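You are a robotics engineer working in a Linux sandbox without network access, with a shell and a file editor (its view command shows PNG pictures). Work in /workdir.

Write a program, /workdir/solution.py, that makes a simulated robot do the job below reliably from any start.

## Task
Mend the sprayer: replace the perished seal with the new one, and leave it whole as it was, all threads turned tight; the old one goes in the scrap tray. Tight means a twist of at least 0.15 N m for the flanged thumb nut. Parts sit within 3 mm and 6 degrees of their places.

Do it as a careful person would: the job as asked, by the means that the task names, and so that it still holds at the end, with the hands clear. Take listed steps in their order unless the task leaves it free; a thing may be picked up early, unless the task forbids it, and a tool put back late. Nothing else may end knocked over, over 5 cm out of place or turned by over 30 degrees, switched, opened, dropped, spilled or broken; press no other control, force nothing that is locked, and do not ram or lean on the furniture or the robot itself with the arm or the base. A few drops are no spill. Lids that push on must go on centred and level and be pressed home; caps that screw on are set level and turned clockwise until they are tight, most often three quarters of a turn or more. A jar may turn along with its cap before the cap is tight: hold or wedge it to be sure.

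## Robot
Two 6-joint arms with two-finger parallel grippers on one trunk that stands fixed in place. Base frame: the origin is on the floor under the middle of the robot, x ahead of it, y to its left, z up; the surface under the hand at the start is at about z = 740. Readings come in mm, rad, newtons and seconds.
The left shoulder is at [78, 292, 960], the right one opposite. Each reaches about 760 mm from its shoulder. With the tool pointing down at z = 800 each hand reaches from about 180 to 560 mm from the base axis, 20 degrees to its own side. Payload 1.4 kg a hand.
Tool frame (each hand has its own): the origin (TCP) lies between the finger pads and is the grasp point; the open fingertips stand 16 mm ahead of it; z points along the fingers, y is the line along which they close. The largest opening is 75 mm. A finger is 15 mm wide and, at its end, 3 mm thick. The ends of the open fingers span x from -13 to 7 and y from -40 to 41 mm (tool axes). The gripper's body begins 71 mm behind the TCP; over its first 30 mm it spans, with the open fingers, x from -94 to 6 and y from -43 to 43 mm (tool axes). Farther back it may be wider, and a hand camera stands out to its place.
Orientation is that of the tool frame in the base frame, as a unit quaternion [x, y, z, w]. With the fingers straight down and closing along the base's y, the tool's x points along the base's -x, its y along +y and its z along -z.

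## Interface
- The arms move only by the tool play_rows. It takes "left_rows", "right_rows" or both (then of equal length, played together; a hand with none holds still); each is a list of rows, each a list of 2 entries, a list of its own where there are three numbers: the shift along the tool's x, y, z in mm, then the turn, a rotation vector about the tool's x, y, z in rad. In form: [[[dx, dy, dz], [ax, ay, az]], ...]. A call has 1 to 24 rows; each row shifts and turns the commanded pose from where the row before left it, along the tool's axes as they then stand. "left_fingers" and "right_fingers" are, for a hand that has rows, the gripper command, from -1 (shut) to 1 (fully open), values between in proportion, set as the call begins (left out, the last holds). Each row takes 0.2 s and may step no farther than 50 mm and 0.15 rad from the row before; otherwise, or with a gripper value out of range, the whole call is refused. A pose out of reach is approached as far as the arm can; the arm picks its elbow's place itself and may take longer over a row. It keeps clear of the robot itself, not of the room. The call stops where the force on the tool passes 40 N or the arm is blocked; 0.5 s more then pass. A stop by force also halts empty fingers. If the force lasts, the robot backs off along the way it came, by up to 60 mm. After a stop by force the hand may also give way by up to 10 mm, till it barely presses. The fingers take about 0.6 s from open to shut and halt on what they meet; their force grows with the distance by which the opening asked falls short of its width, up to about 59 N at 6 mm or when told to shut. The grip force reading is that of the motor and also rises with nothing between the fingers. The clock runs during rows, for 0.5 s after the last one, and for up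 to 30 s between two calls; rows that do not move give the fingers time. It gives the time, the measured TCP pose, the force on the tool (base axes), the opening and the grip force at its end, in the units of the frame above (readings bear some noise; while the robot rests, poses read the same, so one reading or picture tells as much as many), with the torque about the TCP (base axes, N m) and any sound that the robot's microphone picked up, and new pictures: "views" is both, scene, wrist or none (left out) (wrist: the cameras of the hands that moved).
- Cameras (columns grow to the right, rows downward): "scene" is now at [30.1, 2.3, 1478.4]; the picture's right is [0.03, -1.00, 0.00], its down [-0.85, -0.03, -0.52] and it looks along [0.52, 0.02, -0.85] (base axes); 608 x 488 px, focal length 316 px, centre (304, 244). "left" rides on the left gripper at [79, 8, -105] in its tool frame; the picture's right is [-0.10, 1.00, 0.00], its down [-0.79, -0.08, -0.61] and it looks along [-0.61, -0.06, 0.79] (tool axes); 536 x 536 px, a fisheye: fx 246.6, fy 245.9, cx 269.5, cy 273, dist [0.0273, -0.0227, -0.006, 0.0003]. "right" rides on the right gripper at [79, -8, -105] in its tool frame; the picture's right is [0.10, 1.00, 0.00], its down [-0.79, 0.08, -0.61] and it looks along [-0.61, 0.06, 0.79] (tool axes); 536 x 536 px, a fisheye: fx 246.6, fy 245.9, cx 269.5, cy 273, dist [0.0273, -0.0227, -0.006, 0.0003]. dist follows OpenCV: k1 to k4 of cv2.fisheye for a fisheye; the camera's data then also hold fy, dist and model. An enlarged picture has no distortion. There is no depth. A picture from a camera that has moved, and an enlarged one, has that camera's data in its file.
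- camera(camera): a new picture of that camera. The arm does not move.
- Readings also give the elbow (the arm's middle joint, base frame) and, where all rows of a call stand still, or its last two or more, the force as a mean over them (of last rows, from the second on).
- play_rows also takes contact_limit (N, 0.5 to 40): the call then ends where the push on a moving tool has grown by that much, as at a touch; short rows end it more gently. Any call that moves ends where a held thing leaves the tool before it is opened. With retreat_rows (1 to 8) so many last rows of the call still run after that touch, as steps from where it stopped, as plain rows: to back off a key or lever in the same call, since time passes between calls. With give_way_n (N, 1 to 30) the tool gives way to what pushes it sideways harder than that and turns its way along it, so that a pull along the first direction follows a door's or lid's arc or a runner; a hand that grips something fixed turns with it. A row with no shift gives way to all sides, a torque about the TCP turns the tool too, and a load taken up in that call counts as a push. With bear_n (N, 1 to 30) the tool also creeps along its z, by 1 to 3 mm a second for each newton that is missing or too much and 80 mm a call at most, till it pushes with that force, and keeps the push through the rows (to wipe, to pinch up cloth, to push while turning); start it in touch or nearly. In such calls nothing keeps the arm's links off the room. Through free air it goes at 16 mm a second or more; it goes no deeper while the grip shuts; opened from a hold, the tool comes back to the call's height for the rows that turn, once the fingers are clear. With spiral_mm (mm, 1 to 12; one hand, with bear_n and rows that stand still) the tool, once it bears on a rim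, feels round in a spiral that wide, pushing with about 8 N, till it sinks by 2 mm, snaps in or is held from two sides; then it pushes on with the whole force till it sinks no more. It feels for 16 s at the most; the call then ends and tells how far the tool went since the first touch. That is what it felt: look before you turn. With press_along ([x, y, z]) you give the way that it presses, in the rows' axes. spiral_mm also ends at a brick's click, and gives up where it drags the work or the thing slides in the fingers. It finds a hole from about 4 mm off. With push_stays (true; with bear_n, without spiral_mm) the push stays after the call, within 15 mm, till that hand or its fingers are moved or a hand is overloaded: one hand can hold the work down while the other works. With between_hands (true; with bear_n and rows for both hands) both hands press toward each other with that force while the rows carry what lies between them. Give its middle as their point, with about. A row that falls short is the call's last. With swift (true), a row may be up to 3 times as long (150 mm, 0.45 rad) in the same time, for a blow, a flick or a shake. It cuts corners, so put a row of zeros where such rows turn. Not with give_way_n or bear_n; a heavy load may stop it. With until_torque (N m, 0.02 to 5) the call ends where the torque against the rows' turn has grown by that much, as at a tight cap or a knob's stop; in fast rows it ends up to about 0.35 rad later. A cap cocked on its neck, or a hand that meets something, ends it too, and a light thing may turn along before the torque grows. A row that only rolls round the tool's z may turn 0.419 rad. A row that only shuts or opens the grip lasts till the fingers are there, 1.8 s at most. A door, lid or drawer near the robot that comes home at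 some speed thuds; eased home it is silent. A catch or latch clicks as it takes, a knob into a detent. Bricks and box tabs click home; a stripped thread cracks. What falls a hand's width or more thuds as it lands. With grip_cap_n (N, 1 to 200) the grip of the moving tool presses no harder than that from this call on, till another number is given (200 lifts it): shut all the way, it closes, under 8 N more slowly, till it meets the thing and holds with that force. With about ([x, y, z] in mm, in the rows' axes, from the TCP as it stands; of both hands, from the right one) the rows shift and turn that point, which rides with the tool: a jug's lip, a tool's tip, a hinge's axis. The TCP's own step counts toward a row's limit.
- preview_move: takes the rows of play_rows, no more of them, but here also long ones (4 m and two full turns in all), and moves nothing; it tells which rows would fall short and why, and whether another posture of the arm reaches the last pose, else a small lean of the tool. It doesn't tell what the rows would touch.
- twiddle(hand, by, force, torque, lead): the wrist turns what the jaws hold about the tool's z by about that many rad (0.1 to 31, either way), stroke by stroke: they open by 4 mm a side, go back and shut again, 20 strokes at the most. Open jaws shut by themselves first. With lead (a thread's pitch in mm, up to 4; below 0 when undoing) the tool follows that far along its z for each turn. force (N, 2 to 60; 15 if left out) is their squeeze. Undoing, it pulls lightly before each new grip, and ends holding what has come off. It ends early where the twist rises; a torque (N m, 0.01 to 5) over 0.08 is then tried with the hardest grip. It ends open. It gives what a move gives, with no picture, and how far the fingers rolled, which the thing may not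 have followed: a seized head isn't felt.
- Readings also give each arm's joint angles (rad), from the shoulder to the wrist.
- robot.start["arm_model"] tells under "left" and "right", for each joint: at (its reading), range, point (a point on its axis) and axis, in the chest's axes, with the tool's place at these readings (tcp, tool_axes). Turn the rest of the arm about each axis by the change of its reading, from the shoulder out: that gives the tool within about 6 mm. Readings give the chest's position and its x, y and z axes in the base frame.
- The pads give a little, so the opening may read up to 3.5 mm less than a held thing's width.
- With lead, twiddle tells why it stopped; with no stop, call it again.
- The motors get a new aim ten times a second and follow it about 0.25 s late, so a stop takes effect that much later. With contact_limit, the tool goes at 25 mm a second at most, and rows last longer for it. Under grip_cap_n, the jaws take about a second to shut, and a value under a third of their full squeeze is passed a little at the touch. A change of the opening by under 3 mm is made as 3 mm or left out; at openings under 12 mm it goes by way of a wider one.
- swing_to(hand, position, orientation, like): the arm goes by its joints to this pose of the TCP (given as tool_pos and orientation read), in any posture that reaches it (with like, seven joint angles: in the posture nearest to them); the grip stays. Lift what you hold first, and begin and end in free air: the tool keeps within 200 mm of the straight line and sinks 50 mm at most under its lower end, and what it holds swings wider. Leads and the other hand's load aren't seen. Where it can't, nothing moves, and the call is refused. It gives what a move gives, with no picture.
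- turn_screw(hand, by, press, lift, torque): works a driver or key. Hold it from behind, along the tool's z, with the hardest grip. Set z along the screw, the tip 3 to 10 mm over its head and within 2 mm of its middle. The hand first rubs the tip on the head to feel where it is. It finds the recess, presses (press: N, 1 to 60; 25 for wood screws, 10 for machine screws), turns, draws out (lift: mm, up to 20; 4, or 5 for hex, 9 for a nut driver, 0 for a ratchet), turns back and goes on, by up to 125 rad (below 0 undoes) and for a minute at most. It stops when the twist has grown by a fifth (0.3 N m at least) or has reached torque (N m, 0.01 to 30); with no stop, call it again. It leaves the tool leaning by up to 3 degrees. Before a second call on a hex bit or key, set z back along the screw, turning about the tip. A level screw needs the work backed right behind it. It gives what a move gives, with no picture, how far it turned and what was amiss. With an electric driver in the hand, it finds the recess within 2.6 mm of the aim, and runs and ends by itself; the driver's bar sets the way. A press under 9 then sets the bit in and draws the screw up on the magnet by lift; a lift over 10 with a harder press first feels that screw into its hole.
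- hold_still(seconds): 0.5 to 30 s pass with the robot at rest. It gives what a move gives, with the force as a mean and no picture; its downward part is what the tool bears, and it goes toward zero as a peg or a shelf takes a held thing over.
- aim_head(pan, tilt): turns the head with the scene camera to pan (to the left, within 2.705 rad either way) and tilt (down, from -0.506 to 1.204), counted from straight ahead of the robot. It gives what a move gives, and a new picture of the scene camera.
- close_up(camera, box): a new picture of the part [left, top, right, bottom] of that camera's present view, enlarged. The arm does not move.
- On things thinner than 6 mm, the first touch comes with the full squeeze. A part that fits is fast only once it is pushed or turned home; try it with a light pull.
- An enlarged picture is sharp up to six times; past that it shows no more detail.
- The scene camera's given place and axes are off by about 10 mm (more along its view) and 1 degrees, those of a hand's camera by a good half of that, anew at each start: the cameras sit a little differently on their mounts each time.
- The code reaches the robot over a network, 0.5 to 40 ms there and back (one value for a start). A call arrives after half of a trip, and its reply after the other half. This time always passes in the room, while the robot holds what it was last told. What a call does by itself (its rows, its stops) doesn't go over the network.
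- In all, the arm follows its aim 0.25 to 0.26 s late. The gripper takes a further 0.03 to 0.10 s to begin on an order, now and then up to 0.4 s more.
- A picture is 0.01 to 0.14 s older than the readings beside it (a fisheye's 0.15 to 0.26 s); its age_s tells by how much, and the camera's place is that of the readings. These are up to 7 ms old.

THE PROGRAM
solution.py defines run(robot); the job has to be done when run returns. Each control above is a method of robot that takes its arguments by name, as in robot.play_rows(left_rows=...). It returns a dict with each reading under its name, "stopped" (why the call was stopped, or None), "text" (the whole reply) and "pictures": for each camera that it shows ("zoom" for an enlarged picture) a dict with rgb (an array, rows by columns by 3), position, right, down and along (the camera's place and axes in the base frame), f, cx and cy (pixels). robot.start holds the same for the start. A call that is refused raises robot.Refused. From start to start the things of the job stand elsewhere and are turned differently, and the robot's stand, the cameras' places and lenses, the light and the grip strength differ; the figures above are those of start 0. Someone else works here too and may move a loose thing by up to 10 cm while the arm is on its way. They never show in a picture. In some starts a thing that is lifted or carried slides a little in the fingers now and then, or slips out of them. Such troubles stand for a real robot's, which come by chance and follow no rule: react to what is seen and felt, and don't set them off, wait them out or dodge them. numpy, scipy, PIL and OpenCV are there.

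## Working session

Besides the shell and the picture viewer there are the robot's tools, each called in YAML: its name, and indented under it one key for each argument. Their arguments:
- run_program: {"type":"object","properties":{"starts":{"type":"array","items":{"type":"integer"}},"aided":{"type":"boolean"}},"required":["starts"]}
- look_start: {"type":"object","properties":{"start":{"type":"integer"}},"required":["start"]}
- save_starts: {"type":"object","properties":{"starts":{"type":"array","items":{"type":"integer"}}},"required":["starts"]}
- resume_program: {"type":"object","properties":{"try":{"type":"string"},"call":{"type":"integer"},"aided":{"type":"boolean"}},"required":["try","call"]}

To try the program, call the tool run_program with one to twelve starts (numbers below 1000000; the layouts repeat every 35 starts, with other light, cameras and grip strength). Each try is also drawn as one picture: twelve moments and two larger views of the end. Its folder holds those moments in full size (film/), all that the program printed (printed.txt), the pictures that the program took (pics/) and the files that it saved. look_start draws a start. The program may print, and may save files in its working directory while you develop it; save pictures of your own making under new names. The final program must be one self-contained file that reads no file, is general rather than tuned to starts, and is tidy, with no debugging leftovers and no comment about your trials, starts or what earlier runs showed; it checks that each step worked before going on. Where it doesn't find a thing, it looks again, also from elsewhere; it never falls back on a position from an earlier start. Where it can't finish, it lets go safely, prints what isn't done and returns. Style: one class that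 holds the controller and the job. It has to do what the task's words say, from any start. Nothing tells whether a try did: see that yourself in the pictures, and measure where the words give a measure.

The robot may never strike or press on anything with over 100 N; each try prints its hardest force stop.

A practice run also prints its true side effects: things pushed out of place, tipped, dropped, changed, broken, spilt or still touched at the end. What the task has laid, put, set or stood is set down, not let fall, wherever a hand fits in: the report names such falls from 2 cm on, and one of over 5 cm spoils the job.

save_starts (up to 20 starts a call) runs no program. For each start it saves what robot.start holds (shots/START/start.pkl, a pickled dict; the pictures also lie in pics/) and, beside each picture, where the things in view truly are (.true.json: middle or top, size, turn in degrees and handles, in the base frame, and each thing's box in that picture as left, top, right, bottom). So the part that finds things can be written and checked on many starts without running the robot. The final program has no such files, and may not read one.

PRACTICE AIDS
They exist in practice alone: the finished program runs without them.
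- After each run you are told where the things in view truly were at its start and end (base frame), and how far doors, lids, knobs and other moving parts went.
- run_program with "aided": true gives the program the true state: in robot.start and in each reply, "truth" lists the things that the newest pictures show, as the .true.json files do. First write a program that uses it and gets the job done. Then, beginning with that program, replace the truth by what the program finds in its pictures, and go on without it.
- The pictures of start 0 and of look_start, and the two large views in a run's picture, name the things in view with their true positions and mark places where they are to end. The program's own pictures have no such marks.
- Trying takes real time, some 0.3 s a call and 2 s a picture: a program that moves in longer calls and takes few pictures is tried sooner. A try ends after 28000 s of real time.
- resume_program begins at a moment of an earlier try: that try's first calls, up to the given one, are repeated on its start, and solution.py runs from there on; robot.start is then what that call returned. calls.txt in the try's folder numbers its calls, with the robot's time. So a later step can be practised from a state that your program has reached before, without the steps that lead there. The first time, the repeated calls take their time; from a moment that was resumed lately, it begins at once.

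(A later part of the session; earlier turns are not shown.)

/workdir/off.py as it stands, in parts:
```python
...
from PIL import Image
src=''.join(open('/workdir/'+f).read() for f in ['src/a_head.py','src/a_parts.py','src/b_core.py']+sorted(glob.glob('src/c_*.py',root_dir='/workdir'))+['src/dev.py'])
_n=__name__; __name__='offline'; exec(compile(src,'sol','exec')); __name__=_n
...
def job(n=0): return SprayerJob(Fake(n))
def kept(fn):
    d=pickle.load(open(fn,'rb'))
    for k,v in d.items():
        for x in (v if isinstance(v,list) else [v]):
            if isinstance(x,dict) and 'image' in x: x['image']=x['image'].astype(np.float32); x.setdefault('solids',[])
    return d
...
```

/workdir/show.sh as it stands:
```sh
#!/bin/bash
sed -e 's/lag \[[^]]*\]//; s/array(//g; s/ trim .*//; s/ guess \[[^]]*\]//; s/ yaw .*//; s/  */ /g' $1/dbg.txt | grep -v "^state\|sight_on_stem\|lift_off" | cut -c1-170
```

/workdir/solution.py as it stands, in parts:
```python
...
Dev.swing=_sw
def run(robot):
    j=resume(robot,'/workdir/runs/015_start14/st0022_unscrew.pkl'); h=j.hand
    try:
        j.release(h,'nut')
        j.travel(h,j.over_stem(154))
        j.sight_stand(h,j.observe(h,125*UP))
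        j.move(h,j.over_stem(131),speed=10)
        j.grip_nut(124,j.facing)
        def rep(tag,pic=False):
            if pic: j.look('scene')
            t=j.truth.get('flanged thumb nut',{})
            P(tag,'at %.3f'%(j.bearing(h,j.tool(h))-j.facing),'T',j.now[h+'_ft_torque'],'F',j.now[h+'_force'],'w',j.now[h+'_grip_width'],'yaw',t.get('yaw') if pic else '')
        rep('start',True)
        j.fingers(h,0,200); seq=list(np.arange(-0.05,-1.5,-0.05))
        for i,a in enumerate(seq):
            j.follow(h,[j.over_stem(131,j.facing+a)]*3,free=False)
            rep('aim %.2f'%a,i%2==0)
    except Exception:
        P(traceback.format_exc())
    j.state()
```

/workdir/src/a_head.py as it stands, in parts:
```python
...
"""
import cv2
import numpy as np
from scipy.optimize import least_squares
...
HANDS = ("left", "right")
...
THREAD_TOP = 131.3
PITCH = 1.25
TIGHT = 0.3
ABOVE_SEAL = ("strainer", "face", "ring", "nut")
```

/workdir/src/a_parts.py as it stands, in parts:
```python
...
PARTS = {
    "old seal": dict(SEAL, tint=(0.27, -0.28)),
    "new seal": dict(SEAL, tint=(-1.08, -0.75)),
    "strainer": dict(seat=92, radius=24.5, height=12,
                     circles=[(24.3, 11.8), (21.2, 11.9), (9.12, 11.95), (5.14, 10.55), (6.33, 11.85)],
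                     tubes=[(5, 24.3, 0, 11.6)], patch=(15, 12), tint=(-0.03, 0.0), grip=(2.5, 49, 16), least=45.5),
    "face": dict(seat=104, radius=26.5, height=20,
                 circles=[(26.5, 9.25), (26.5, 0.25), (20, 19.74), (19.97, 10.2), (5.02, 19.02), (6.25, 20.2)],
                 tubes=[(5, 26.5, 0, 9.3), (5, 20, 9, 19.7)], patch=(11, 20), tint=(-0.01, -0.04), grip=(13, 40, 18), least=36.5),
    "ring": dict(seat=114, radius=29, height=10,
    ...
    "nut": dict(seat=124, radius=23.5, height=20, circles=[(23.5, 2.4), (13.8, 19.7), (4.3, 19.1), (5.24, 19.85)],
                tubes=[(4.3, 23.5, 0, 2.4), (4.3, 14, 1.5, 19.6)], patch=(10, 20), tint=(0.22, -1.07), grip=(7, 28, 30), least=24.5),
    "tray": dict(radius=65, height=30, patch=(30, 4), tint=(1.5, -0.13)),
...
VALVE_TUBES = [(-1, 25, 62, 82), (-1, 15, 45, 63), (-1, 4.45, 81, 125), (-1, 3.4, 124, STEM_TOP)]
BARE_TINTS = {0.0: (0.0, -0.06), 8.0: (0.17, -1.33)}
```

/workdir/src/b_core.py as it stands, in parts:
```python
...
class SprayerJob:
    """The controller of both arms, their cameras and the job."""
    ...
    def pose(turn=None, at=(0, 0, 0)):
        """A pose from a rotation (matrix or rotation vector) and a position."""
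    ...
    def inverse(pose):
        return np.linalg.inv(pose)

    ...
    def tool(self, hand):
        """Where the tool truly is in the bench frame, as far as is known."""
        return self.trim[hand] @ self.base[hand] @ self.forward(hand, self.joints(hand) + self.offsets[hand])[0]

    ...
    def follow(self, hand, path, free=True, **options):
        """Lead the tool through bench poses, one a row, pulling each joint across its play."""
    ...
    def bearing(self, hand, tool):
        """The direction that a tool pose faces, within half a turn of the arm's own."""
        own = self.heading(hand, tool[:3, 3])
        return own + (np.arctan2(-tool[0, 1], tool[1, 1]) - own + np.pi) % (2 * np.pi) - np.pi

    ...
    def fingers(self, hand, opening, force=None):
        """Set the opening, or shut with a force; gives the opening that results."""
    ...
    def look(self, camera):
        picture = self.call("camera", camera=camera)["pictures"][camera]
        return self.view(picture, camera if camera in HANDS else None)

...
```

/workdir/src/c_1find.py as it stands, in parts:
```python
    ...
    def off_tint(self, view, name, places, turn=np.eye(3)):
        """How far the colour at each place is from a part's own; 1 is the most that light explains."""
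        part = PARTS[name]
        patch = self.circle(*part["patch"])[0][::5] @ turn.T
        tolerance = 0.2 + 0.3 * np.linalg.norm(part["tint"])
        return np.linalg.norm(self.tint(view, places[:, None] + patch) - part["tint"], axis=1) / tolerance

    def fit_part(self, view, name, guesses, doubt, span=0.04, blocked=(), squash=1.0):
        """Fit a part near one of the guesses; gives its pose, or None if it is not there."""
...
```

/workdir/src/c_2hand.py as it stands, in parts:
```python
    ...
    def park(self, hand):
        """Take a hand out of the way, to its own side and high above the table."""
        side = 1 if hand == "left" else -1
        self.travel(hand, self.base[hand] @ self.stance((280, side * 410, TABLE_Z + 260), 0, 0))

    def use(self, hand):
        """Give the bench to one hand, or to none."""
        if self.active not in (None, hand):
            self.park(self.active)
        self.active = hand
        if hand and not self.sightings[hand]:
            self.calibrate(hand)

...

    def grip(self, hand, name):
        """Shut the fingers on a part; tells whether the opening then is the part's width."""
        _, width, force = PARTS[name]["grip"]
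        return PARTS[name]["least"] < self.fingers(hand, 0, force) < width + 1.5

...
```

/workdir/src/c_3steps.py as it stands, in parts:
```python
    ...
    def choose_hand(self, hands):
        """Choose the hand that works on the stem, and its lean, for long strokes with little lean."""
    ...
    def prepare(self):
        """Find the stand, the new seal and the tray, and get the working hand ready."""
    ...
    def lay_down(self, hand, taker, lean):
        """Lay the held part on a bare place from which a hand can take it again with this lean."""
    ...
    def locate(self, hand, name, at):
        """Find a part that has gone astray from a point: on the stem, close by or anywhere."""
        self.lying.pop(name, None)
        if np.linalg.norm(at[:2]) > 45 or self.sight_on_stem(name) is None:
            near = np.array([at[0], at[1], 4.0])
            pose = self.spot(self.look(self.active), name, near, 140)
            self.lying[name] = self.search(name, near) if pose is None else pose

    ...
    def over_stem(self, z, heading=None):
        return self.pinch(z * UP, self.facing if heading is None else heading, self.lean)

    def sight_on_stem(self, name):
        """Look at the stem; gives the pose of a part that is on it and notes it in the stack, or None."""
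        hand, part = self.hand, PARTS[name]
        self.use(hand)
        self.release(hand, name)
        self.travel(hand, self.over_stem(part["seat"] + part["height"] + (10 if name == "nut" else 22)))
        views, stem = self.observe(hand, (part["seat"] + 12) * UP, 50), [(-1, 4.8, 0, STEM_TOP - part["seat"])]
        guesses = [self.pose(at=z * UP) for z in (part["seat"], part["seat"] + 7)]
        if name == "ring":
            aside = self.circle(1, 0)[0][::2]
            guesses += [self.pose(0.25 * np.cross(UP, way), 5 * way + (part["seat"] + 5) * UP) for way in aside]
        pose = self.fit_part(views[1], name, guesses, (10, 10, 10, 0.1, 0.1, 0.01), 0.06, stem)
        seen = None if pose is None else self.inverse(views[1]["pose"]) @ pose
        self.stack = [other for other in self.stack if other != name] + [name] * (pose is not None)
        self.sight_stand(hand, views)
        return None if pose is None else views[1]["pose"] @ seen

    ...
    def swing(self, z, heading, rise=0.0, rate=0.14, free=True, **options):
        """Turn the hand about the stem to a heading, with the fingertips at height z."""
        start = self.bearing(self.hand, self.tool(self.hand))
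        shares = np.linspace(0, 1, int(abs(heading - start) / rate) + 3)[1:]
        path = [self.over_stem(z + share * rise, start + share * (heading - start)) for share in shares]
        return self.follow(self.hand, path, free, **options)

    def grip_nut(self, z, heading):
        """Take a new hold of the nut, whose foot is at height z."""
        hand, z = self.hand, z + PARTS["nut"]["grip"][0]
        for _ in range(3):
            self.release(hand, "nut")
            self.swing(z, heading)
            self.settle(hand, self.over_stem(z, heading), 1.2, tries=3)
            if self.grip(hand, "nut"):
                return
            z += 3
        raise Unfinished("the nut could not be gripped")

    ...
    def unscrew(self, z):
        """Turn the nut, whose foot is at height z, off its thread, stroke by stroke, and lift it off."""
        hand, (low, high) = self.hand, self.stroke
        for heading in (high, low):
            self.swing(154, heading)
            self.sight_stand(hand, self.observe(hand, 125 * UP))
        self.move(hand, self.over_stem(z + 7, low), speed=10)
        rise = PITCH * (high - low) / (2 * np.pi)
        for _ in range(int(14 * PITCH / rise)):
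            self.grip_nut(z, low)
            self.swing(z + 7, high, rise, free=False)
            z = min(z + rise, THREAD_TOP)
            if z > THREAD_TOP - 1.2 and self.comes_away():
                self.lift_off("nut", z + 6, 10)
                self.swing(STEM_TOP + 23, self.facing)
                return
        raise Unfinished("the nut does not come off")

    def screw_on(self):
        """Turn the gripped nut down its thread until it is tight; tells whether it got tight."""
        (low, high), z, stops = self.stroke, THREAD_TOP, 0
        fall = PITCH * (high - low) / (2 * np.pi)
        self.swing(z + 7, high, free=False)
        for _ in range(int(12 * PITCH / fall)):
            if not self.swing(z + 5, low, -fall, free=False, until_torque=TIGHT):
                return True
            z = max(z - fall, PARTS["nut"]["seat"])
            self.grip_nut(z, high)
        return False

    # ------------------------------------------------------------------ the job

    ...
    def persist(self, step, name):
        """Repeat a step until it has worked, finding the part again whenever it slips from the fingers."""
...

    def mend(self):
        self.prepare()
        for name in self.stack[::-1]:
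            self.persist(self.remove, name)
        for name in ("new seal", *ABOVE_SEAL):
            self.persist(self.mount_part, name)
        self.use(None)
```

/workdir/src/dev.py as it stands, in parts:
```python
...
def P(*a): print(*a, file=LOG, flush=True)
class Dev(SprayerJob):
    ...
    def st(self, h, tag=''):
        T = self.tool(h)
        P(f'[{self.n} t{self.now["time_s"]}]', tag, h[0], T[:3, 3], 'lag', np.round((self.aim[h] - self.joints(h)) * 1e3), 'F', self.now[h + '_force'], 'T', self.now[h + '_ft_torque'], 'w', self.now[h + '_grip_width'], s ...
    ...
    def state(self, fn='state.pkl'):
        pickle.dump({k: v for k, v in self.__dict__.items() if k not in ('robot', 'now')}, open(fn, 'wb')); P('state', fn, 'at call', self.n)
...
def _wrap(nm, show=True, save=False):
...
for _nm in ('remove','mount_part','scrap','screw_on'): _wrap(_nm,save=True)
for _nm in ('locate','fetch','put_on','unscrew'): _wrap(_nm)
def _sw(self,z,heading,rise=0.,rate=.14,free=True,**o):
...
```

View /workdir/pics/a.png

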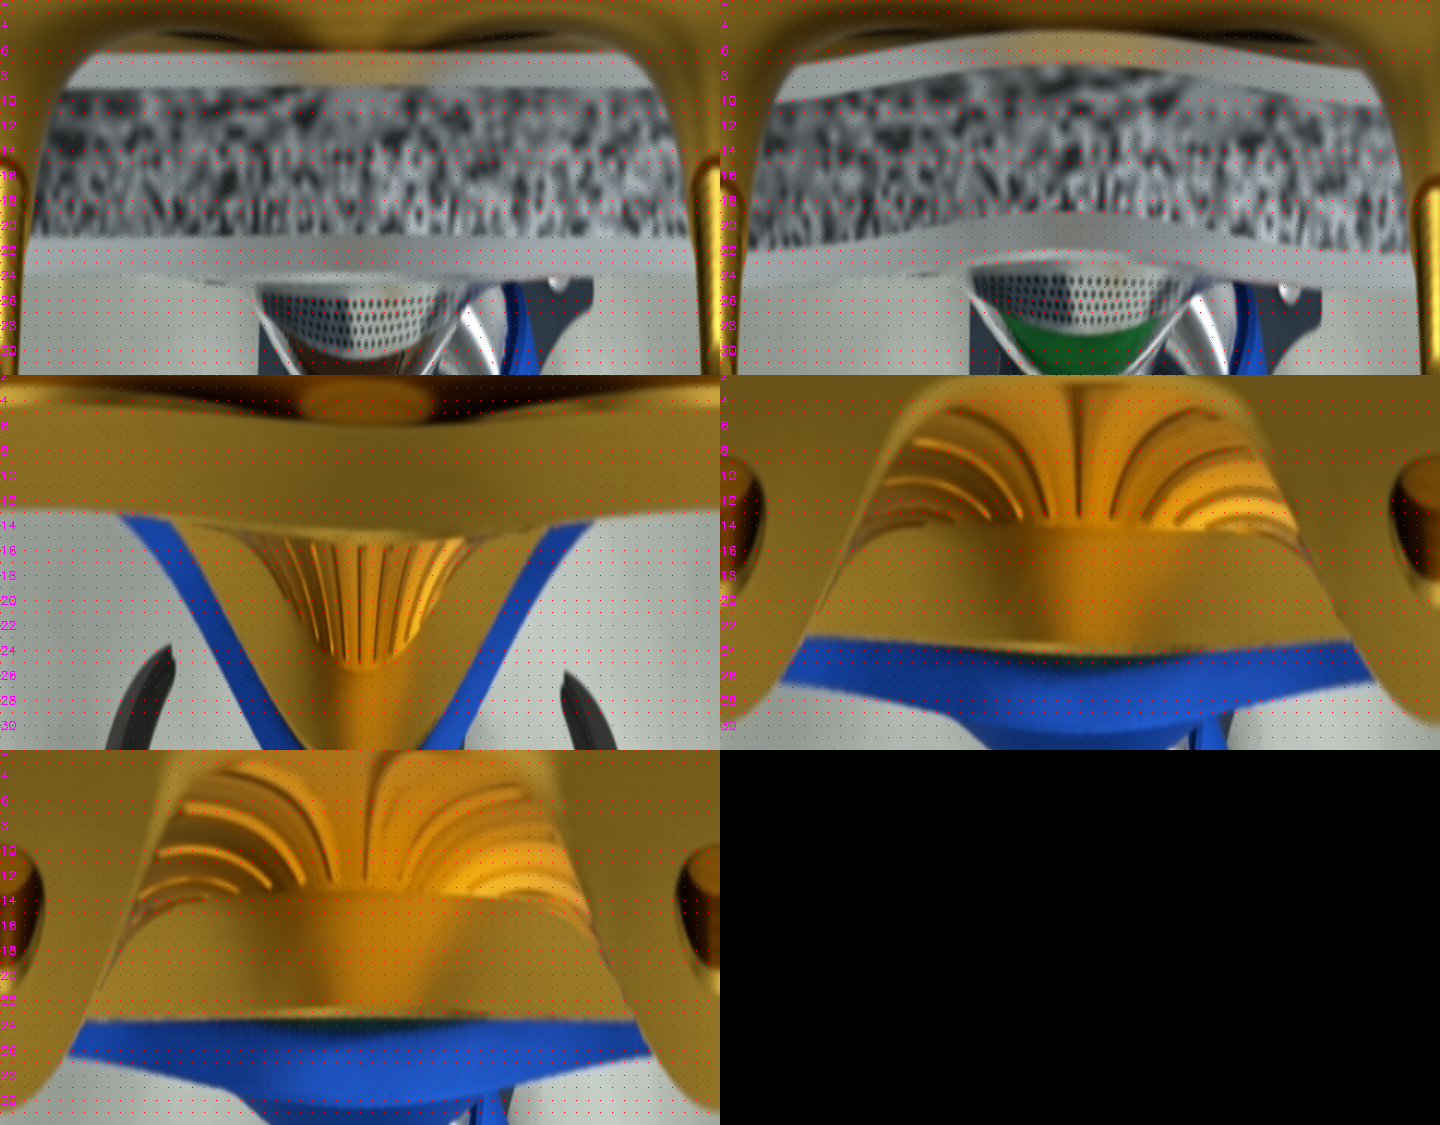

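```bash
cd /workdir && python3 - <<'EOF'
def sub(fn,a,b):
    s=open(fn).read(); assert s.count(a)==1,(fn,a,s.count(a)); open(fn,'w').write(s.replace(a,b))
sub('src/a_parts.py','circles=[(24.3, 11.8), (21.2, 11.9), (9.12, 11.95), (5.14, 10.55), (6.33, 11.85)]','circles=[(24.05, 12), (24.4, 0.3), (21, 12), (9, 12), (5.02, 10.8), (6.2, 12)]')
sub('src/a_parts.py','tint=(-0.03, 0.0)','tint=(0.0, -0.04)')
sub('src/a_parts.py','tint=(-0.01, -0.04)','tint=(0.02, -0.07)')
sub('src/a_parts.py','0.0: (0.0, -0.06)','0.0: (0.02, -0.08)')
sub('src/a_parts.py','grip=(7, 28, 30)','grip=(7, 28, 34)')
sub('src/c_1find.py','tolerance = 0.2 +','tolerance = 0.24 +')
sub('src/a_head.py','TIGHT = 0.3\n','TIGHT = 0.3\nHARD_GRIP = 55\n')
sub('src/c_2hand.py','''    def grip(self, hand, name):
        """Shut the fingers on a part; tells whether the opening then is the part's width."""
        _, width, force = PARTS[name]["grip"]
        return PARTS[name]["least"] < self.fingers(hand, 0, force) < width + 1.5''','''    def grip(self, hand, name, hard=False):
        """Shut the fingers on a part; tells whether the opening then is the part's width."""
        _, width, force = PARTS[name]["grip"]
        return PARTS[name]["least"] < self.fingers(hand, 0, HARD_GRIP if hard else force) < width + 1.5''')
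f='src/c_3steps.py'
sub(f,'def grip_nut(self, z, heading):','def grip_nut(self, z, heading, hard=False):')
sub(f,'if self.grip(hand, "nut"):','if self.grip(hand, "nut", hard):')
sub(f,'''        for _ in range(int(14 * PITCH / rise)):
            self.grip_nut(z, low)''','''        for stroke in range(int(14 * PITCH / rise)):
            self.grip_nut(z, low, hard=stroke == 0)''')
sub(f,'''        if name == "ring":
            aside =''','''        if name == "ring":
            stem.append((-1, 20, 0, 10))
            aside =''')
s=open(f).read()
old=s[s.index("    def screw_on(self):"):s.index("    # ------------------------------------------------------------------ the job")]
new='''    def twist(self):
        """The torque against a clockwise turn of the working hand."""
        return self.now[self.hand + "_ft_torque"][2]

    def tighten(self, z, friction):
        """Turn the gripped nut on in small steps; tells whether it bears the full twist."""
        start, twists = self.bearing(self.hand, self.tool(self.hand)), [0.0]
        for turn in np.arange(0.07, 0.95, 0.07):
            self.follow(self.hand, [self.over_stem(z + 7, start - turn)] * 2, free=False)
            twists.append(self.twist() - friction)
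            if np.mean(twists[-2:]) > TIGHT:
                return True
        return False

    def screw_on(self):
        """Turn the gripped nut down its thread, stroke by stroke; tells whether it got tight."""
        (low, high), z, seat, idle = self.stroke, THREAD_TOP, PARTS["nut"]["seat"], [0.0]
        fall = PITCH * (high - low) / (2 * np.pi)
        self.swing(z + 7, high, free=False)
        for _ in range(int(12 * PITCH / fall)):
            spun = self.swing(z + 5, low, -fall, free=False, until_torque=TIGHT)
            if spun:
                z = max(z - fall, seat - 1.5)
                idle.append(self.twist())
            down = not spun or z < seat - 1
            self.grip_nut(max(z, seat), high, hard=down)
            if down and self.tighten(max(z, seat), max(0, np.median(idle))):
                return True
        return False

'''
s=s.replace(old,new)
old=s[s.index("    def mend(self):"):]
new='''    def let_go(self):
        """Lay down what the hands hold and take them clear, as far as that can be done."""
        for hand in sorted(HANDS, key=lambda hand: hand != self.active):
            with suppress(Unfinished, Dropped, self.robot.Refused):
                if self.held[hand]:
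                    self.lay_down(hand, hand, self.lean)
            self.held[hand] = None
            with suppress(Unfinished, self.robot.Refused):
                self.fingers(hand, 75)
                self.park(hand)

    def mend(self):
        """Do the whole job, or let go and tell what is left of it."""
        steps = [(self.remove, name, f"take the {name} off") for name in self.stack[::-1]]
        steps += [(self.mount_part, name, f"fit the {name}") for name in ("new seal", *ABOVE_SEAL)]
        try:
            self.prepare()
            while steps:
                self.persist(*steps[0][:2])
                del steps[0]
            self.use(None)
            print("The sprayer is mended and the old seal lies in the scrap tray.")
        except (Unfinished, self.robot.Refused) as trouble:
            print(f"Stopped: {trouble}. Not done: {', '.join(step[2] for step in steps) or 'clear the hands'}.")
            self.let_go()
'''
s=s.replace(old,new); open(f,'w').write(s)
sub('src/a_head.py','import cv2\n','from contextlib import suppress\n\nimport cv2\n')
open('src/z_run.py','w').write('''

def run(robot):
    SprayerJob(robot).mend()
''')
sub('src/dev.py',"for _nm in ('locate','fetch','put_on','unscrew'): _wrap(_nm)","""for _nm in ('locate','fetch','put_on','tighten','prepare','let_go'): _wrap(_nm)
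_wrap('unscrew',save=True)
def _ch(self,hands):
    SprayerJob.choose_hand(self,hands); P('choose',self.hand,self.lean,np.round(self.stroke,2),round(self.facing,2),'stem',self.inverse(self.room)[:3,3])
Dev.choose_hand=_ch
def _tw(self):
    t=SprayerJob.twist(self); P('     twist',t,'at %.2f'%self.bearing(self.hand,self.tool(self.hand)),'w',self.now[self.hand+'_grip_width']); return t
Dev.twist=_tw
def _lg(self):
    P(traceback.format_exc()); SprayerJob.let_go(self)
Dev.let_go=_lg
def _loc(self,hand,name,at):
    self.st(hand,'LOCATE '+name); self.look('scene'); P('   ',self.tr(name)); SprayerJob.locate(self,hand,name,at); P('   located',name in self.stack,self.lying.get(name,np.eye(4))[:3,3],self.tr(name))
Dev.locate=_loc""")
open('e15.py','w').write('''def run(robot):
    j=Dev(robot); P('wall',time.strftime('%X'))
    try:
        j.mend()
    except Exception:
        P(traceback.format_exc()); print('EXC',traceback.format_exc()[-300:])
    j.state(); P('wall',time.strftime('%X'),'cpu',time.process_time())
''')
EOF
cat > fin.sh <<'EOF'
#!/bin/bash
cd /workdir; cat src/a_head.py src/a_parts.py src/b_core.py src/c_*.py src/z_run.py > solution.py; python3 -m py_compile solution.py
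EOF
chmod +x fin.sh; ./b.sh e15.py; cat > t36.py <<'EOF'
from off import *
j=job(14)
for n in ('0213','0220','0235','0365','0371','0374','0378','0399'):
    d=kept(f'runs/020_start14/k/{n}_obs.pkl'); v=d['views'][1]; T=d['truth']; t=T['gauze strainer']['centre']; s=T['spray valve stand']['centre']
    at=np.array([t[0]-s[0],t[1]-s[1]-21,t[2]-746]); p=j.fit_part(v,'strainer',[j.pose(at=at)],(10,10,10,.1,.1,.01),.06,[(-1,4.8,0,47)]*(n in('0213','0399')))
    print(n,None if p is None else p[:3,3]-at)
EOF
python3 t36.py; du -sh runs; df -h . | tail -1
```

```text
0213 [ 1.33 -0.05  0.01]
0220 [0.44 0.34 0.84]
0235 [-1.57 -0.77 -0.99]
0365 [-1.48 -0.64 -1.82]
0371 [-1.03 -0.53 -1.26]
0374 [ 0.59 -1.14  0.55]
0378 [ 1.87 -0.6  -0.08]
0399 [ 1.36 -0.4   0.45]
779M	runs
/dev/vda        252G  2.4G   79G   3% /
```

run_program:
  starts: [2,5,6]
  aided: true

```text
start 2: the program ran to its end; ended at 346 s after 194 calls; force stops 0; side effects: none; picture: runs/023_start2/film.png
truly, at the start (base frame, mm): new seal middle [515.0, 259.0, 753.0], turned 145.0 degrees; gauze strainer middle [515.0, 61.0, 838.0], turned -90.0 degrees; spray face middle [515.0, 61.0, 854.0], turned -90.0 degrees; bumper ring middle [515.0, 61.0, 859.0], turned -90.0 degrees; flanged thumb nut middle [515.0, 61.0, 874.0], turned -90.0 degrees; perished seal middle [515.0, 61.0, 827.0], turned -90.0 degrees; scrap tray top [533.0, -234.0, 744.0], turned 115.0 degrees; spray valve stand middle [515.0, 40.0, 809.0], turned -90.0 degrees; scrap tray middle [533.0, -234.0, 755.0], turned -65.0 degrees; yellow spares board middle [530.0, 290.0, 744.0], turned -91.0 degrees
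truly, at the end (base frame, mm): new seal middle [515.0, 259.0, 753.0], turned 145.0 degrees; gauze strainer middle [515.0, 61.0, 838.0], turned -90.0 degrees; spray face middle [515.0, 62.0, 854.0], turned -92.0 degrees; bumper ring middle [415.0, -59.0, 745.0], turned -141.0 degrees; flanged thumb nut middle [407.0, 3.0, 750.0], turned -78.0 degrees; perished seal middle [515.0, 61.0, 827.0], turned -90.0 degrees; scrap tray top [533.0, -234.0, 744.0], turned 115.0 degrees; scrap tray middle [533.0, -234.0, 755.0], turned -65.0 degrees; green water glass middle [552.0, -634.0, 784.0], turned 90.0 degrees
Stopped: a place is out of the left arm's reach. Not done: take the face off, take the strainer off, take the old seal off, fit the new seal, fit the strainer, fit the face, fit the ring, fit the nut.

start 5: the program ran to its end; ended at 471 s after 331 calls; force stops 0; side effects: none; picture: runs/023_start5/film.png
truly, at the start (base frame, mm): new seal middle [440.0, 220.0, 753.0], turned 159.0 degrees; bumper ring middle [465.0, -39.0, 859.0], turned -90.0 degrees; flanged thumb nut middle [465.0, -39.0, 874.0], turned -90.0 degrees; scrap tray top [412.0, -303.0, 744.0], turned 62.0 degrees; spray valve stand middle [465.0, -60.0, 809.0], turned -90.0 degrees; scrap tray middle [412.0, -303.0, 755.0], turned -118.0 degrees; yellow spares board middle [395.0, 222.0, 744.0], turned -108.0 degrees
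truly, at the end (base frame, mm): new seal middle [517.0, 112.0, 745.0], turned 149.0 degrees; gauze strainer middle [344.0, -170.0, 746.0], turned -45.0 degrees; spray face middle [352.0, -100.0, 750.0], turned -35.0 degrees; bumper ring middle [365.0, 52.0, 745.0], turned -13.0 degrees; flanged thumb nut middle [361.0, -31.0, 750.0], turned -121.0 degrees; perished seal middle [411.0, -304.0, 749.0], turned -126.0 degrees; scrap tray top [412.0, -304.0, 744.0], turned 62.0 degrees; scrap tray middle [412.0, -304.0, 755.0], turned -118.0 degrees; yellow spares board middle [395.0, 222.0, 744.0], turned -108.0 degrees; wash jet middle [552.0, 450.0, 763.0], turned 90.0 degrees; drive jet middle [552.0, 510.0, 763.0], turned 90.0 degrees; wash jet middle [614.0, 450.0, 763.0], turned 90.0 degrees; drive jet middle [614.0, 510.0, 763.0], turned 90.0 degrees; green water glass middle [502.0, -734.0, 784.0], turned 90.0 degrees
Stopped: there is no room to lay the new seal down. Not done: fit the new seal, fit the strainer, fit the face, fit the ring, fit the nut.

start 6: the program ran to its end; ended at 296 s after 164 calls; force stops 0; side effects: none; picture: runs/023_start6/film.png
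truly, at the start (base frame, mm): new seal middle [479.0, 280.0, 753.0], turned 99.0 degrees; gauze strainer middle [465.0, 61.0, 838.0], turned -90.0 degrees; spray face middle [465.0, 61.0, 854.0], turned -90.0 degrees; bumper ring middle [465.0, 61.0, 859.0], turned -90.0 degrees; flanged thumb nut middle [465.0, 61.0, 874.0], turned -90.0 degrees; perished seal middle [465.0, 61.0, 827.0], turned -90.0 degrees; scrap tray top [452.0, -236.0, 744.0], turned 80.0 degrees; spray valve stand middle [465.0, 40.0, 809.0], turned -90.0 degrees; scrap tray middle [452.0, -236.0, 755.0], turned -100.0 degrees; yellow spares board middle [444.0, 313.0, 744.0], turned -98.0 degrees
truly, at the end (base frame, mm): new seal middle [479.0, 280.0, 753.0], turned 99.0 degrees; gauze strainer middle [465.0, 61.0, 838.0], turned -90.0 degrees; spray face middle [465.0, 61.0, 854.0], turned -92.0 degrees; bumper ring middle [363.0, -37.0, 745.0], turned -155.0 degrees; flanged thumb nut middle [361.0, 53.0, 750.0], turned 145.0 degrees; perished seal middle [465.0, 61.0, 827.0], turned -90.0 degrees; scrap tray top [452.0, -236.0, 744.0], turned 80.0 degrees; scrap tray middle [452.0, -236.0, 755.0], turned -100.0 degrees; green water glass middle [502.0, -634.0, 784.0], turned 90.0 degrees; yellow spares board middle [444.0, 313.0, 744.0], turned -98.0 degrees; wash jet middle [552.0, 550.0, 763.0], turned 90.0 degrees; red coffee beaker middle [502.0, -714.0, 782.0], turned 90.0 degrees; drive jet middle [552.0, 610.0, 763.0], turned 90.0 degrees; red coffee beaker middle [600.0, -634.0, 782.0], turned 90.0 degrees
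Stopped: a place is out of the left arm's reach. Not done: take the face off, take the strainer off, take the old seal off, fit the new seal, fit the strainer, fit the face, fit the ring, fit the nut.
```

```bash
cd /workdir; for s in 2 6; do echo == $s; grep wall runs/023_start$s/dbg.txt; ./show.sh runs/023_start$s | grep -v "fingers 0 34\|swing" | head -70; done
```

```text
== 2
wall 22:49:46
wall 23:02:23 cpu 28.118723252
wall 22:49:46
[2-4 t8.1] find_stand -> True
[6-6 t8.1] spot . new seal [60.0, 240.0, 4.0] . . -> [2.5, 201.2, 4.4]
[4-6 t8.1] search new seal [0.0, 0.0, 0.0] -> [2.5, 201.2, 4.4]
[8-8 t8.1] spot . tray [60.0, -240.0, 4.0] . . -> [18.0, -297.1, 0.0]
[6-8 t8.1] search tray [0.0, 0.0, 0.0] -> [18.0, -297.1, 0.0]
choose left 0.45 [-1.56 0.64] -0.46 stem [522.12 76.9 740. ]
[10-12 t14.6] find_fingers left -> True
 [14] stand l True n13 q0.83 [ 4.7 18.14 1.73 -1.51 0.48 -0.8 ]
 [17] stand l True n1 q0.84 [-0.25 0.73 -0.35 0.13 0.17 -0. ]
 [20] stand l True n1 q0.81 [-0.44 -0.3 -0.35 0.06 0.05 -0.04]
[8-20 t25.7] calibrate left -> None
choose left 0.45 [-1.6 0.6] -0.5 stem [522.12 76.9 740. ]
[0-20 t25.7] prepare -> None
 [24] fit nut q0.84 ([ 0.65, 0.05, 125.87]), [-0.13, 0.33])) true [0.0, 0.0, 124.0] tilt 0
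 [24] stand l True n1 q0.78 [-0.85 -0.04 -1.33 0.08 0.14 -0.04]
 [27] stand l True n1 q0.83 [ 0.39 -0.91 0.42 0.02 -0.02 -0.1 ]
 [30] stand l True n25 q0.93 [ 3.74 1.5 -0.27 -0.17 -0.24 0.22]
[36 t55.7] fingers 0 55 l [ -0.6 5.06 148.35] F [-3.9, 1.0, 0.0] T [0.04, -0.02, -0.02] w 27.0 49.9
[96-98 t206.0] comes_away -> False
[105-107 t222.2] comes_away -> False
[111-113 t235.4] comes_away -> False
[118-120 t249.7] comes_away -> False
[124-126 t263.2] comes_away -> False
[130-131 t275.8] comes_away -> True
 [134] fit nut q0.95 ([ 2.57, 5.02, 149.81]), [ 1.34, -1.43])) true [-3.0, 1.0, 151.0] tilt 2
[24-135 t280.1] unscrew 124.49 -> None
[139-143 t289.0] lower left . . -> -1.1
[138-145 t291.8] set_down left [-105.0, -60.0, 0.0] -0.72 -> True
 [147] fit nut q0.95 ([-104.5 , -60.94, -1.49]), [0.08, 0.06])) true [-108.0, -58.0, 0.0] tilt 0
[20-147 t291.8] remove nut -> True
 [151] fit ring q0.94 ([ 3.31, 0.84, 112.66]), [-0.12, 0.1 ])) true [0.0, 0.0, 114.0] tilt 0
 [151] stand l True n1 q0.78 [-3.02 -0.98 1.28 -0.02 -0.01 -0.04]
[156 t305.4] fingers 0 25 l [ -3.45 2.81 120.76] F [1.3, -0.7, -0.2] T [0.03, 0.0, 0.0] w 56.6 23.7
 [159] fit ring q0.65 ([ 4.75, -3.03, 158.76]), [-1.31, 1.36])) true [0.0, 2.0, 159.0] tilt 0
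[163-166 t315.6] lower left . . -> 7.2
[162-168 t318.5] set_down left [-105.0, -130.0, 0.0] -1.42 -> True
 [170] fit ring q0.96 ([-104.05, -126.2 , 6.64]), [0.1 , 0.78])) true [-100.0, -120.0, 0.0] tilt 0
[147-170 t318.5] remove ring -> True
 [174] fit face q0.78 ([ 0.25, 0.81, 104.77]), [-0.16, -0.02])) true [0.0, 1.0, 104.0] tilt 0
 [174] stand l True n1 q0.81 [-0.02 -0.8 -0.28 0.04 0.05 0.01]
[180 t333.4] fingers 0 18 l [ -4.53 1.73 134.44] F [-0.4, -0.7, 0.0] T [0.0, 0.01, 0.05] w 39.1 14.6
 [183] fit face q0.76 ([ -0.8, -1. , 155.7]), [-0.03, 0.15])) true [-1.0, 1.0, 154.0] tilt 0
Traceback (most recent call last):
 File "solution.py", line 1294, in mend
 self.persist(*steps[0][:2])
 ~~~~~~~~~~~~^^^^^^^^^^^^^^^
 File "solution.py", line 1266, in persist
 if step(name):
 ~~~~^^^^^^
 File "solution.py", line 1365, in g
 t=time.process_time(); n=self.n; r=f(self,*a,**k)
 ~^^^^^^^^^^^^^
 File "solution.py", line 1248, in remove
 self.lay_down(self.hand, self.hand, self.lean)
 ~~~~~~~~~~~~~^^^^^^^^^^^^^^^^^^^^^^^^^^^^^^^^^
 File "solution.py", line 1003, in lay_down
 if self.set_down(hand, at, heading):
 ~~~~~~~~~~~~~^^^^^^^^^^^^^^^^^^^
 File "solution.py", line 1365, in g
 t=time.process_time(); n=self.n; r=f(self,*a,**k)
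 ~^^^^^^^^^^^^^
 File "solution.py", line 980, in set_down
 self.travel(hand, self.nudged(goal, 14 * UP))
 ~~~~~~~~~~~^^^^^^^^^^^^^^^^^^^^^^^^^^^^^^^^^^
 File "solution.py", line 786, in travel
 if self.move(hand, *ends, goal):
 ~~~~~~~~~^^^^^^^^^^^^^^^^^^^
 File "solution.py", line 292, in move
 if self.follow(hand, path[1:], free):
== 6
wall 22:49:46
wall 22:59:57 cpu 16.151287933
wall 22:49:46
[2-4 t7.5] find_stand -> True
[6-6 t7.5] spot . new seal [60.0, 240.0, 4.0] . . -> [16.3, 217.5, 3.6]
[4-6 t7.5] search new seal [0.0, 0.0, 0.0] -> [16.3, 217.5, 3.6]
[8-8 t7.5] spot . tray [60.0, -240.0, 4.0] . . -> [-14.1, -292.0, 0.0]
[6-8 t7.5] search tray [0.0, 0.0, 0.0] -> [-14.1, -292.0, 0.0]
choose left 0.18 [-2.16 1.04] -0.56 stem [444.24 61.54 740. ]
[10-12 t13.8] find_fingers left -> True
 [14] stand l True n13 q0.86 [-21.95 4.03 1.08 0.59 -0.01 -2.67]
 [17] stand l True n1 q0.85 [-0.45 0.51 -1.57 0.24 -0.02 -0.11]
 [20] stand l True n1 q0.87 [ 0.49 1.87 -0.23 0.23 0.13 0.06]
[8-20 t25.0] calibrate left -> None
choose left 0.27 [-2.14 1.06] -0.54 stem [444.24 61.54 740. ]
[0-20 t25.0] prepare -> None
 [24] fit nut q0.90 ([ -0. , 0.17, 124.04]), [-0.08, -0.06])) true [0.0, 0.0, 124.0] tilt 0
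 [24] stand l True n1 q0.86 [-0.06 -0.03 0.31 0.01 0.04 -0.02]
 [27] stand l True n1 q0.81 [ 1.67 -1.44 -0.07 0.12 0.02 -0.17]
 [30] stand l True n1 q0.80 [ 1.17 1.08 0.09 -0.01 0.09 0.2 ]
[34 t43.8] fingers 0 55 l [ 0.85 2.37 148.31] F [0.4, 0.1, 0.6] T [0.07, 0.07, -0.03] w 26.8 59.1
[82-84 t186.2] comes_away -> False
[90-92 t204.2] comes_away -> False
[99-100 t221.8] comes_away -> True
 [103] fit nut q0.94 ([ 0.95, 3.26, 157.85]), [ 0.46, -0.21])) true [-1.0, -1.0, 160.0] tilt 1
[24-104 t226.8] unscrew 124.34 -> None
[108-113 t236.9] lower left . . -> -1.8
[107-115 t239.7] set_down left [-105.0, -10.0, 0.0] -1.45 -> True
 [117] fit nut q0.97 ([-103.97, -9.61, -0.42]), [-0.16, -0.3 ])) true [-104.0, -8.0, 0.0] tilt 0
[20-117 t239.7] remove nut -> True
 [121] fit ring q0.92 ([ 2.5 , 1.18, 113.6 ]), [ 0.18, -0.31])) true [0.0, 0.0, 114.0] tilt 0
 [121] stand l True n1 q0.83 [-2.47 -0.94 0.29 -0.06 0. -0.03]
[125 t253.1] fingers 0 25 l [ -0.63 0.67 121.18] F [-1.0, 0.5, 3.3] T [0.04, 0.02, -0.02] w 56.4 22.9
 [128] fit ring q0.86 ([ -1.83, 1.71, 159.76]), [1.19, 0. ])) true [0.0, 2.0, 157.0] tilt 0
[132-136 t265.1] lower left . . -> 6.5
[131-138 t267.9] set_down left [-105.0, -100.0, 0.0] -1.75 -> True
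 [140] fit ring q0.98 ([-105.89, -100.14, 4.04]), [-0.42, 0.14])) true [-102.0, -98.0, 0.0] tilt 0
[117-140 t267.9] remove ring -> True
 [145] fit face q0.86 ([ -1. , 1.29, 104.35]), [ 0.21, -0.31])) true [0.0, 1.0, 104.0] tilt 0
 [145] stand l True n1 q0.81 [ 0.83 -1.1 -0.08 0.06 0.03 0.01]
[151 t284.6] fingers 0 18 l [ -2.36 0.58 134.62] F [0.1, 0.1, 0.7] T [-0.02, 0.01, -0.03] w 39.3 15.8
 [154] fit face q0.87 ([ 0.1 , -1.32, 155.72]), [-0.02, 0.05])) true [0.0, 1.0, 155.0] tilt 0
Traceback (most recent call last):
 File "solution.py", line 1294, in mend
 self.persist(*steps[0][:2])
 ~~~~~~~~~~~~^^^^^^^^^^^^^^^
 File "solution.py", line 1266, in persist
 if step(name):
 ~~~~^^^^^^
 File "solution.py", line 1365, in g
 t=time.process_time(); n=self.n; r=f(self,*a,**k)
 ~^^^^^^^^^^^^^
 File "solution.py", line 1248, in remove
 self.lay_down(self.hand, self.hand, self.lean)
 ~~~~~~~~~~~~~^^^^^^^^^^^^^^^^^^^^^^^^^^^^^^^^^
 File "solution.py", line 1003, in lay_down
 if self.set_down(hand, at, heading):
 ~~~~~~~~~~~~~^^^^^^^^^^^^^^^^^^^
 File "solution.py", line 1365, in g
 t=time.process_time(); n=self.n; r=f(self,*a,**k)
 ~^^^^^^^^^^^^^
 File "solution.py", line 980, in set_down
 self.travel(hand, self.nudged(goal, 14 * UP))
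 ~~~~~~~~~~~^^^^^^^^^^^^^^^^^^^^^^^^^^^^^^^^^^
 File "solution.py", line 786, in travel
 if self.move(hand, *ends, goal):
 ~~~~~~~~~^^^^^^^^^^^^^^^^^^^
 File "solution.py", line 292, in move
 if self.follow(hand, path[1:], free):
 ~~~~~~~~~~~^^^^^^^^^^^^^^^^^^^^^^
 File "solution.py", line 248, in follow
 raise Unfinished(f"a place is out of the {hand} arm's reach")
```

```bash
cd /workdir && grep wall runs/023_start5/dbg.txt; ./show.sh runs/023_start5 | grep -v "fingers 0 34\|swing" | head -120
```

```text
wall 22:49:46
wall 23:04:21 cpu 43.341287248
wall 22:49:46
[2-4 t7.9] find_stand -> False
[5-7 t10.2] find_stand -> True
[9-9 t10.2] spot . new seal [60.0, 240.0, 4.0] . . -> [-24.1, 258.0, 3.8]
[7-9 t10.2] search new seal [0.0, 0.0, 0.0] -> [-24.1, 258.0, 3.8]
[11-11 t10.2] spot . tray [60.0, -240.0, 4.0] . . -> [-51.1, -265.9, 0.0]
[9-11 t10.2] search tray [0.0, 0.0, 0.0] -> [-51.1, -265.9, 0.0]
choose right 0.27 [-1.03 2.17] 0.57 stem [466.05 -52.63 740. ]
[13-15 t16.9] find_fingers right -> True
 [17] stand r True n13 q0.85 [ 0.16 -18.17 0.14 -2.71 1.23 -0.88]
 [20] stand r True n1 q0.88 [ 0.34 -1.33 -1. -0.27 0.1 0.13]
 [23] stand r True n1 q0.88 [-1.58 2.07 0.52 -0.12 0.22 0.16]
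[11-23 t28.2] calibrate right -> None
choose right 0.27 [-1.02 2.18] 0.58 stem [466.05 -52.63 740. ]
[0-23 t28.2] prepare -> None
 [27] fit nut q0.86 ([ -1.27, 1.07, 124.05]), [0.17, 0.11])) true [0.0, 0.0, 124.0] tilt 0
 [27] stand r True n1 q0.91 [ 1.18 -1.19 0.24 -0. 0.02 0.03]
 [30] stand r True n1 q0.85 [-0.57 -0.05 -1.05 -0.24 -0.06 0.03]
 [33] stand r True n1 q0.85 [ 0.43 -0.16 -0.15 0.07 -0.13 0.07]
[38 t48.4] fingers 0 55 r [ -1.48 1.66 147.34] F [-0.8, -0.5, 0.4] T [0.0, -0.12, 0.0] w 26.9 57.6
[84-86 t187.3] comes_away -> False
[92-94 t205.2] comes_away -> False
[98-100 t221.8] comes_away -> False
[104-105 t237.0] comes_away -> True
 [108] fit nut q0.94 ([ -3.38, -1.3 , 150.42]), [0.75, 0.41])) true [-2.0, -2.0, 152.0] tilt 1
[27-109 t241.9] unscrew 124.28 -> None
[113-118 t251.8] lower right . . -> -2.2
[112-120 t254.6] set_down right [-105.0, 10.0, 0.0] 1.21 -> True
 [122] fit nut q0.86 ([-105.17, 7.58, 0.26]), [0.04, 0.2 ])) true [-104.0, 8.0, 0.0] tilt 0
[23-122 t254.6] remove nut -> True
 [126] fit ring q0.87 ([ 1.81, -1.36, 113.63]), [-0.16, 0.05])) true [0.0, 0.0, 114.0] tilt 0
 [126] stand r True n1 q0.80 [-1.56 1.34 0.56 0.01 0.06 0.05]
[129 t267.4] fingers 0 25 r [ -2.36 -1.8 119.14] F [-0.8, -0.4, 2.0] T [0.01, 0.03, 0.02] w 56.5 22.3
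 [132] fit ring q0.93 ([ -0.67, -0.52, 160.47]), [0.16, 0.07])) true [0.0, -1.0, 159.0] tilt 0
[137-140 t279.9] lower right . . -> 6.6
[135-142 t282.7] set_down right [-105.0, 90.0, 0.0] 1.94 -> True
 [144] fit ring q0.93 ([-104.84, 91.08, 1.92]), [-0.03, -0.22])) true [-100.0, 91.0, 0.0] tilt 0
[122-144 t282.7] remove ring -> True
 [149] fit face q0.89 ([ -0.37, -0.89, 104.12]), [0.09, 0.25])) true [0.0, 0.0, 104.0] tilt 0
 [149] stand r True n1 q0.84 [ 0.63 0.96 -0.16 -0.01 -0.01 -0.03]
 [159] fit face q0.89 ([ -0.14, 1.73, 105.61]), [-0.03, 0.05])) true [0.0, 0.0, 104.0] tilt 0
 [159] stand r True n1 q0.83 [ 0.54 -1.44 -1.69 -0.07 0.02 -0.04]
[162 t305.6] fingers 0 18 r [ -1.82 -0.82 131.65] F [0.8, 1.2, 4.6] T [-0.09, 0.07, -0.03] w 39.0 15.5
 [165] fit face q0.94 ([ -0.05, -0.32, 152.71]), [-0.03, -0.08])) true [-1.0, -1.0, 153.0] tilt 0
[171-176 t325.7] lower right . . -> -1.7
[170-178 t328.5] set_down right [-115.0, -60.0, 0.0] 1.53 -> True
 [180] fit face q0.85 ([-115.19, -60.79, -1.05]), [0.03, 0.01])) true [-113.0, -61.0, 0.0] tilt 0
[144-180 t328.5] remove face -> True
 [184] fit strainer q0.88 ([ 0.79, -0.84, 90.25]), [0.39, 0.4 ])) true [0.0, 0.0, 92.0] tilt 0
 [184] stand r True n1 q0.86 [-0.83 0.6 2.03 0.08 -0.03 0.05]
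[188 t342.0] fingers 0 16 r [ -2.47 -0.85 111.42] F [-0.7, 0.2, 0.0] T [-0.03, 0.02, -0.03] w 48.2 14.2
 [191] fit strainer q0.93 ([ -1.68, -0.06, 153.24]), [0.32, 0.29])) true [-2.0, -1.0, 152.0] tilt 0
[197-202 t360.9] lower right . . -> -0.4
[196-204 t363.8] set_down right [-125.0, -130.0, 0.0] 1.37 -> True
 [206] fit strainer q0.91 ([-123. , -131.66, 0.5 ]), [0.1 , 0.34])) true [-121.0, -131.0, 0.0] tilt 0
[180-206 t363.8] remove strainer -> True
 [210] fit old seal q0.89 ([-1.66, 2.47, 82.36]), [-0.06, 0.16])) true [0.0, 0.0, 82.0] tilt 0
 [210] stand r True n1 q0.89 [ 1.85 -2.34 -0.31 -0.07 0. -0.04]
[217 t378.7] fingers 0 14 r [ -5.13 -3.26 100.91] F [0.2, -1.2, 0.6] T [0.0, 0.01, -0.01] w 43.2 11.7
 [220] fit old seal q0.92 ([ 1.48, 0.54, 155.04]), [-0.43, -0.01])) true [0.0, 1.0, 154.0] tilt 0
[223-223 t386.9] spot . tray [-51.14, -265.91, 0.0] . -> [-54.9, -267.2, 0.0]
[224-229 t393.2] lower right . . -> -1.2
[223-231 t396.1] set_down right [-54.86, -267.21, 4.0] -0.01 -> True
 [233] fit old seal q0.97 ([ -53.9 , -267.52, 4.14]), [0.09, 0.07])) true [-54.0, -265.0, 4.0] tilt 0
[220-233 t396.1] scrap -> None
[206-233 t396.1] remove old seal -> True
[233-233 t396.1] take_lying right new seal 0.27 -> False
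[237-239 t406.1] find_fingers left -> True
 [241] stand l True n13 q0.92 [ 4.74 -13.5 3.63 1.36 -0.69 -1.64]
 [244] stand l True n13 q0.94 [-2.79 -0.91 -1.43 -0.02 0.11 -0.22]
 [247] stand l True n1 q0.88 [ 0.58 2.7 -1.73 -0.03 -0.08 0.02]
[235-247 t418.3] calibrate left -> None
 [251] fit new seal q0.98 ([-19.16, 260.76, 6.17]), [ 0.49, -0.55])) true [-25.0, 259.0, 8.0] tilt 0
[255 t429.9] fingers 0 14 l [-22.36 261.38 24.6 ] F [-0.3, 0.3, 0.7] T [-0.04, 0.03, 0.0] w 43.0 10.1
 [258] fit new seal q0.95 ([-19.6 , 261.2 , 26.66]), [ 0.92, -0.63])) true [-26.0, 260.0, 28.0] tilt 0
[233-258 t431.4] take_lying left new seal 0.3 -> True
Traceback (most recent call last):
 File "solution.py", line 1294, in mend
 self.persist(*steps[0][:2])
 ~~~~~~~~~~~~^^^^^^^^^^^^^^^
 File "solution.py", line 1266, in persist
 if step(name):
 ~~~~^^^^^^
 File "solution.py", line 1365, in g
 t=time.process_time(); n=self.n; r=f(self,*a,**k)
 ~^^^^^^^^^^^^^
 File "solution.py", line 1256, in mount_part
 self.fetch(name, self.hand, self.lean)
 ~~~~~~~~~~^^^^^^^^^^^^^^^^^^^^^^^^^^^^
 File "solution.py", line 1365, in g
 t=time.process_time(); n=self.n; r=f(self,*a,**k)
 ~^^^^^^^^^^^^^
 File "solution.py", line 1035, in fetch
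 self.lay_down(helper, hand, lean)
 ~~~~~~~~~~~~~^^^^^^^^^^^^^^^^^^^^
 File "solution.py", line 1006, in lay_down
 raise Unfinished(f"there is no room to lay the {name} down")
<run_path>.Unfinished: there is no room to lay the new seal down

[317-322 t458.7] lower left . . -> -1.9
[315-324 t461.6] set_down left [55.0, 150.0, 0.0] -0.39 -> True
 [326] fit new seal q0.97 ([ 54.72, 150.22, -1.18]), [ 0.42, -0.31])) true [52.0, 151.0, 0.0] tilt 0
wall 23:04:21 cpu 43.341287248
```

```bash
cd /workdir; ls runs/023_start6/*.pkl runs/023_start5/*.pkl; sed -n 150,166p runs/023_start6/calls.txt; ls runs/023_start6/pics | tail -6; ls runs/023_start5/pics | tail -14; grep -n "preview" -r e*.py | head; tail -5 runs/023_start6/dbg.txt | cut -c1-200;  tail -5 runs/023_start2/dbg.txt | cut -c1-200
```

```text
runs/023_start5/st0023_remove.pkl
runs/023_start5/st0027_unscrew.pkl
runs/023_start5/st0122_remove.pkl
runs/023_start5/st0144_remove.pkl
runs/023_start5/st0180_remove.pkl
runs/023_start5/st0206_remove.pkl
runs/023_start5/st0220_scrap.pkl
runs/023_start5/st0233_mount_part.pkl
runs/023_start5/state.pkl
runs/023_start6/st0020_remove.pkl
runs/023_start6/st0024_unscrew.pkl
runs/023_start6/st0117_remove.pkl
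runs/023_start6/st0140_remove.pkl
runs/023_start6/state.pkl
150 281.9 s play_rows
151 284.6 s play_rows
152 287.1 s play_rows
153 287.1 s camera
154 287.1 s close_up
155 287.5 s camera
156 287.6 s preview_move
157 287.6 s preview_move
158 287.6 s camera
159 287.7 s preview_move
160 287.7 s preview_move
161 288.8 s play_rows
162 294.1 s play_rows
163 295.1 s play_rows
164 295.8 s play_rows
185_zoom.json
185_zoom.png
186_left.json
186_left.png
189_left.json
189_left.png
294_zoom.json
294_zoom.png
295_left.json
295_left.png
299_scene.json
299_scene.png
327_left.json
327_left.png
350_left.json
350_left.png
363_left.json
363_left.png
364_zoom.json
364_zoom.png
e1.py:8:    print(b.call('preview_move',left_rows=[[[0,0,0],[0,0,0]]])['text'])
e9.py:13:            r=j.call('preview_move',left_rows=rows_to(j,h,[j.nudged(g,150*UP),j.nudged(g,60*UP),g])); P(xy,a,short(r)[0])
    raise Unfinished(f"a place is out of the {hand} arm's reach")
<run_path>.Unfinished: a place is out of the left arm's reach

state state.pkl at call 164
wall 22:59:57 cpu 16.151287933
    raise Unfinished(f"a place is out of the {hand} arm's reach")
<run_path>.Unfinished: a place is out of the left arm's reach

state state.pkl at call 194
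wall 23:02:23 cpu 28.118723252
```

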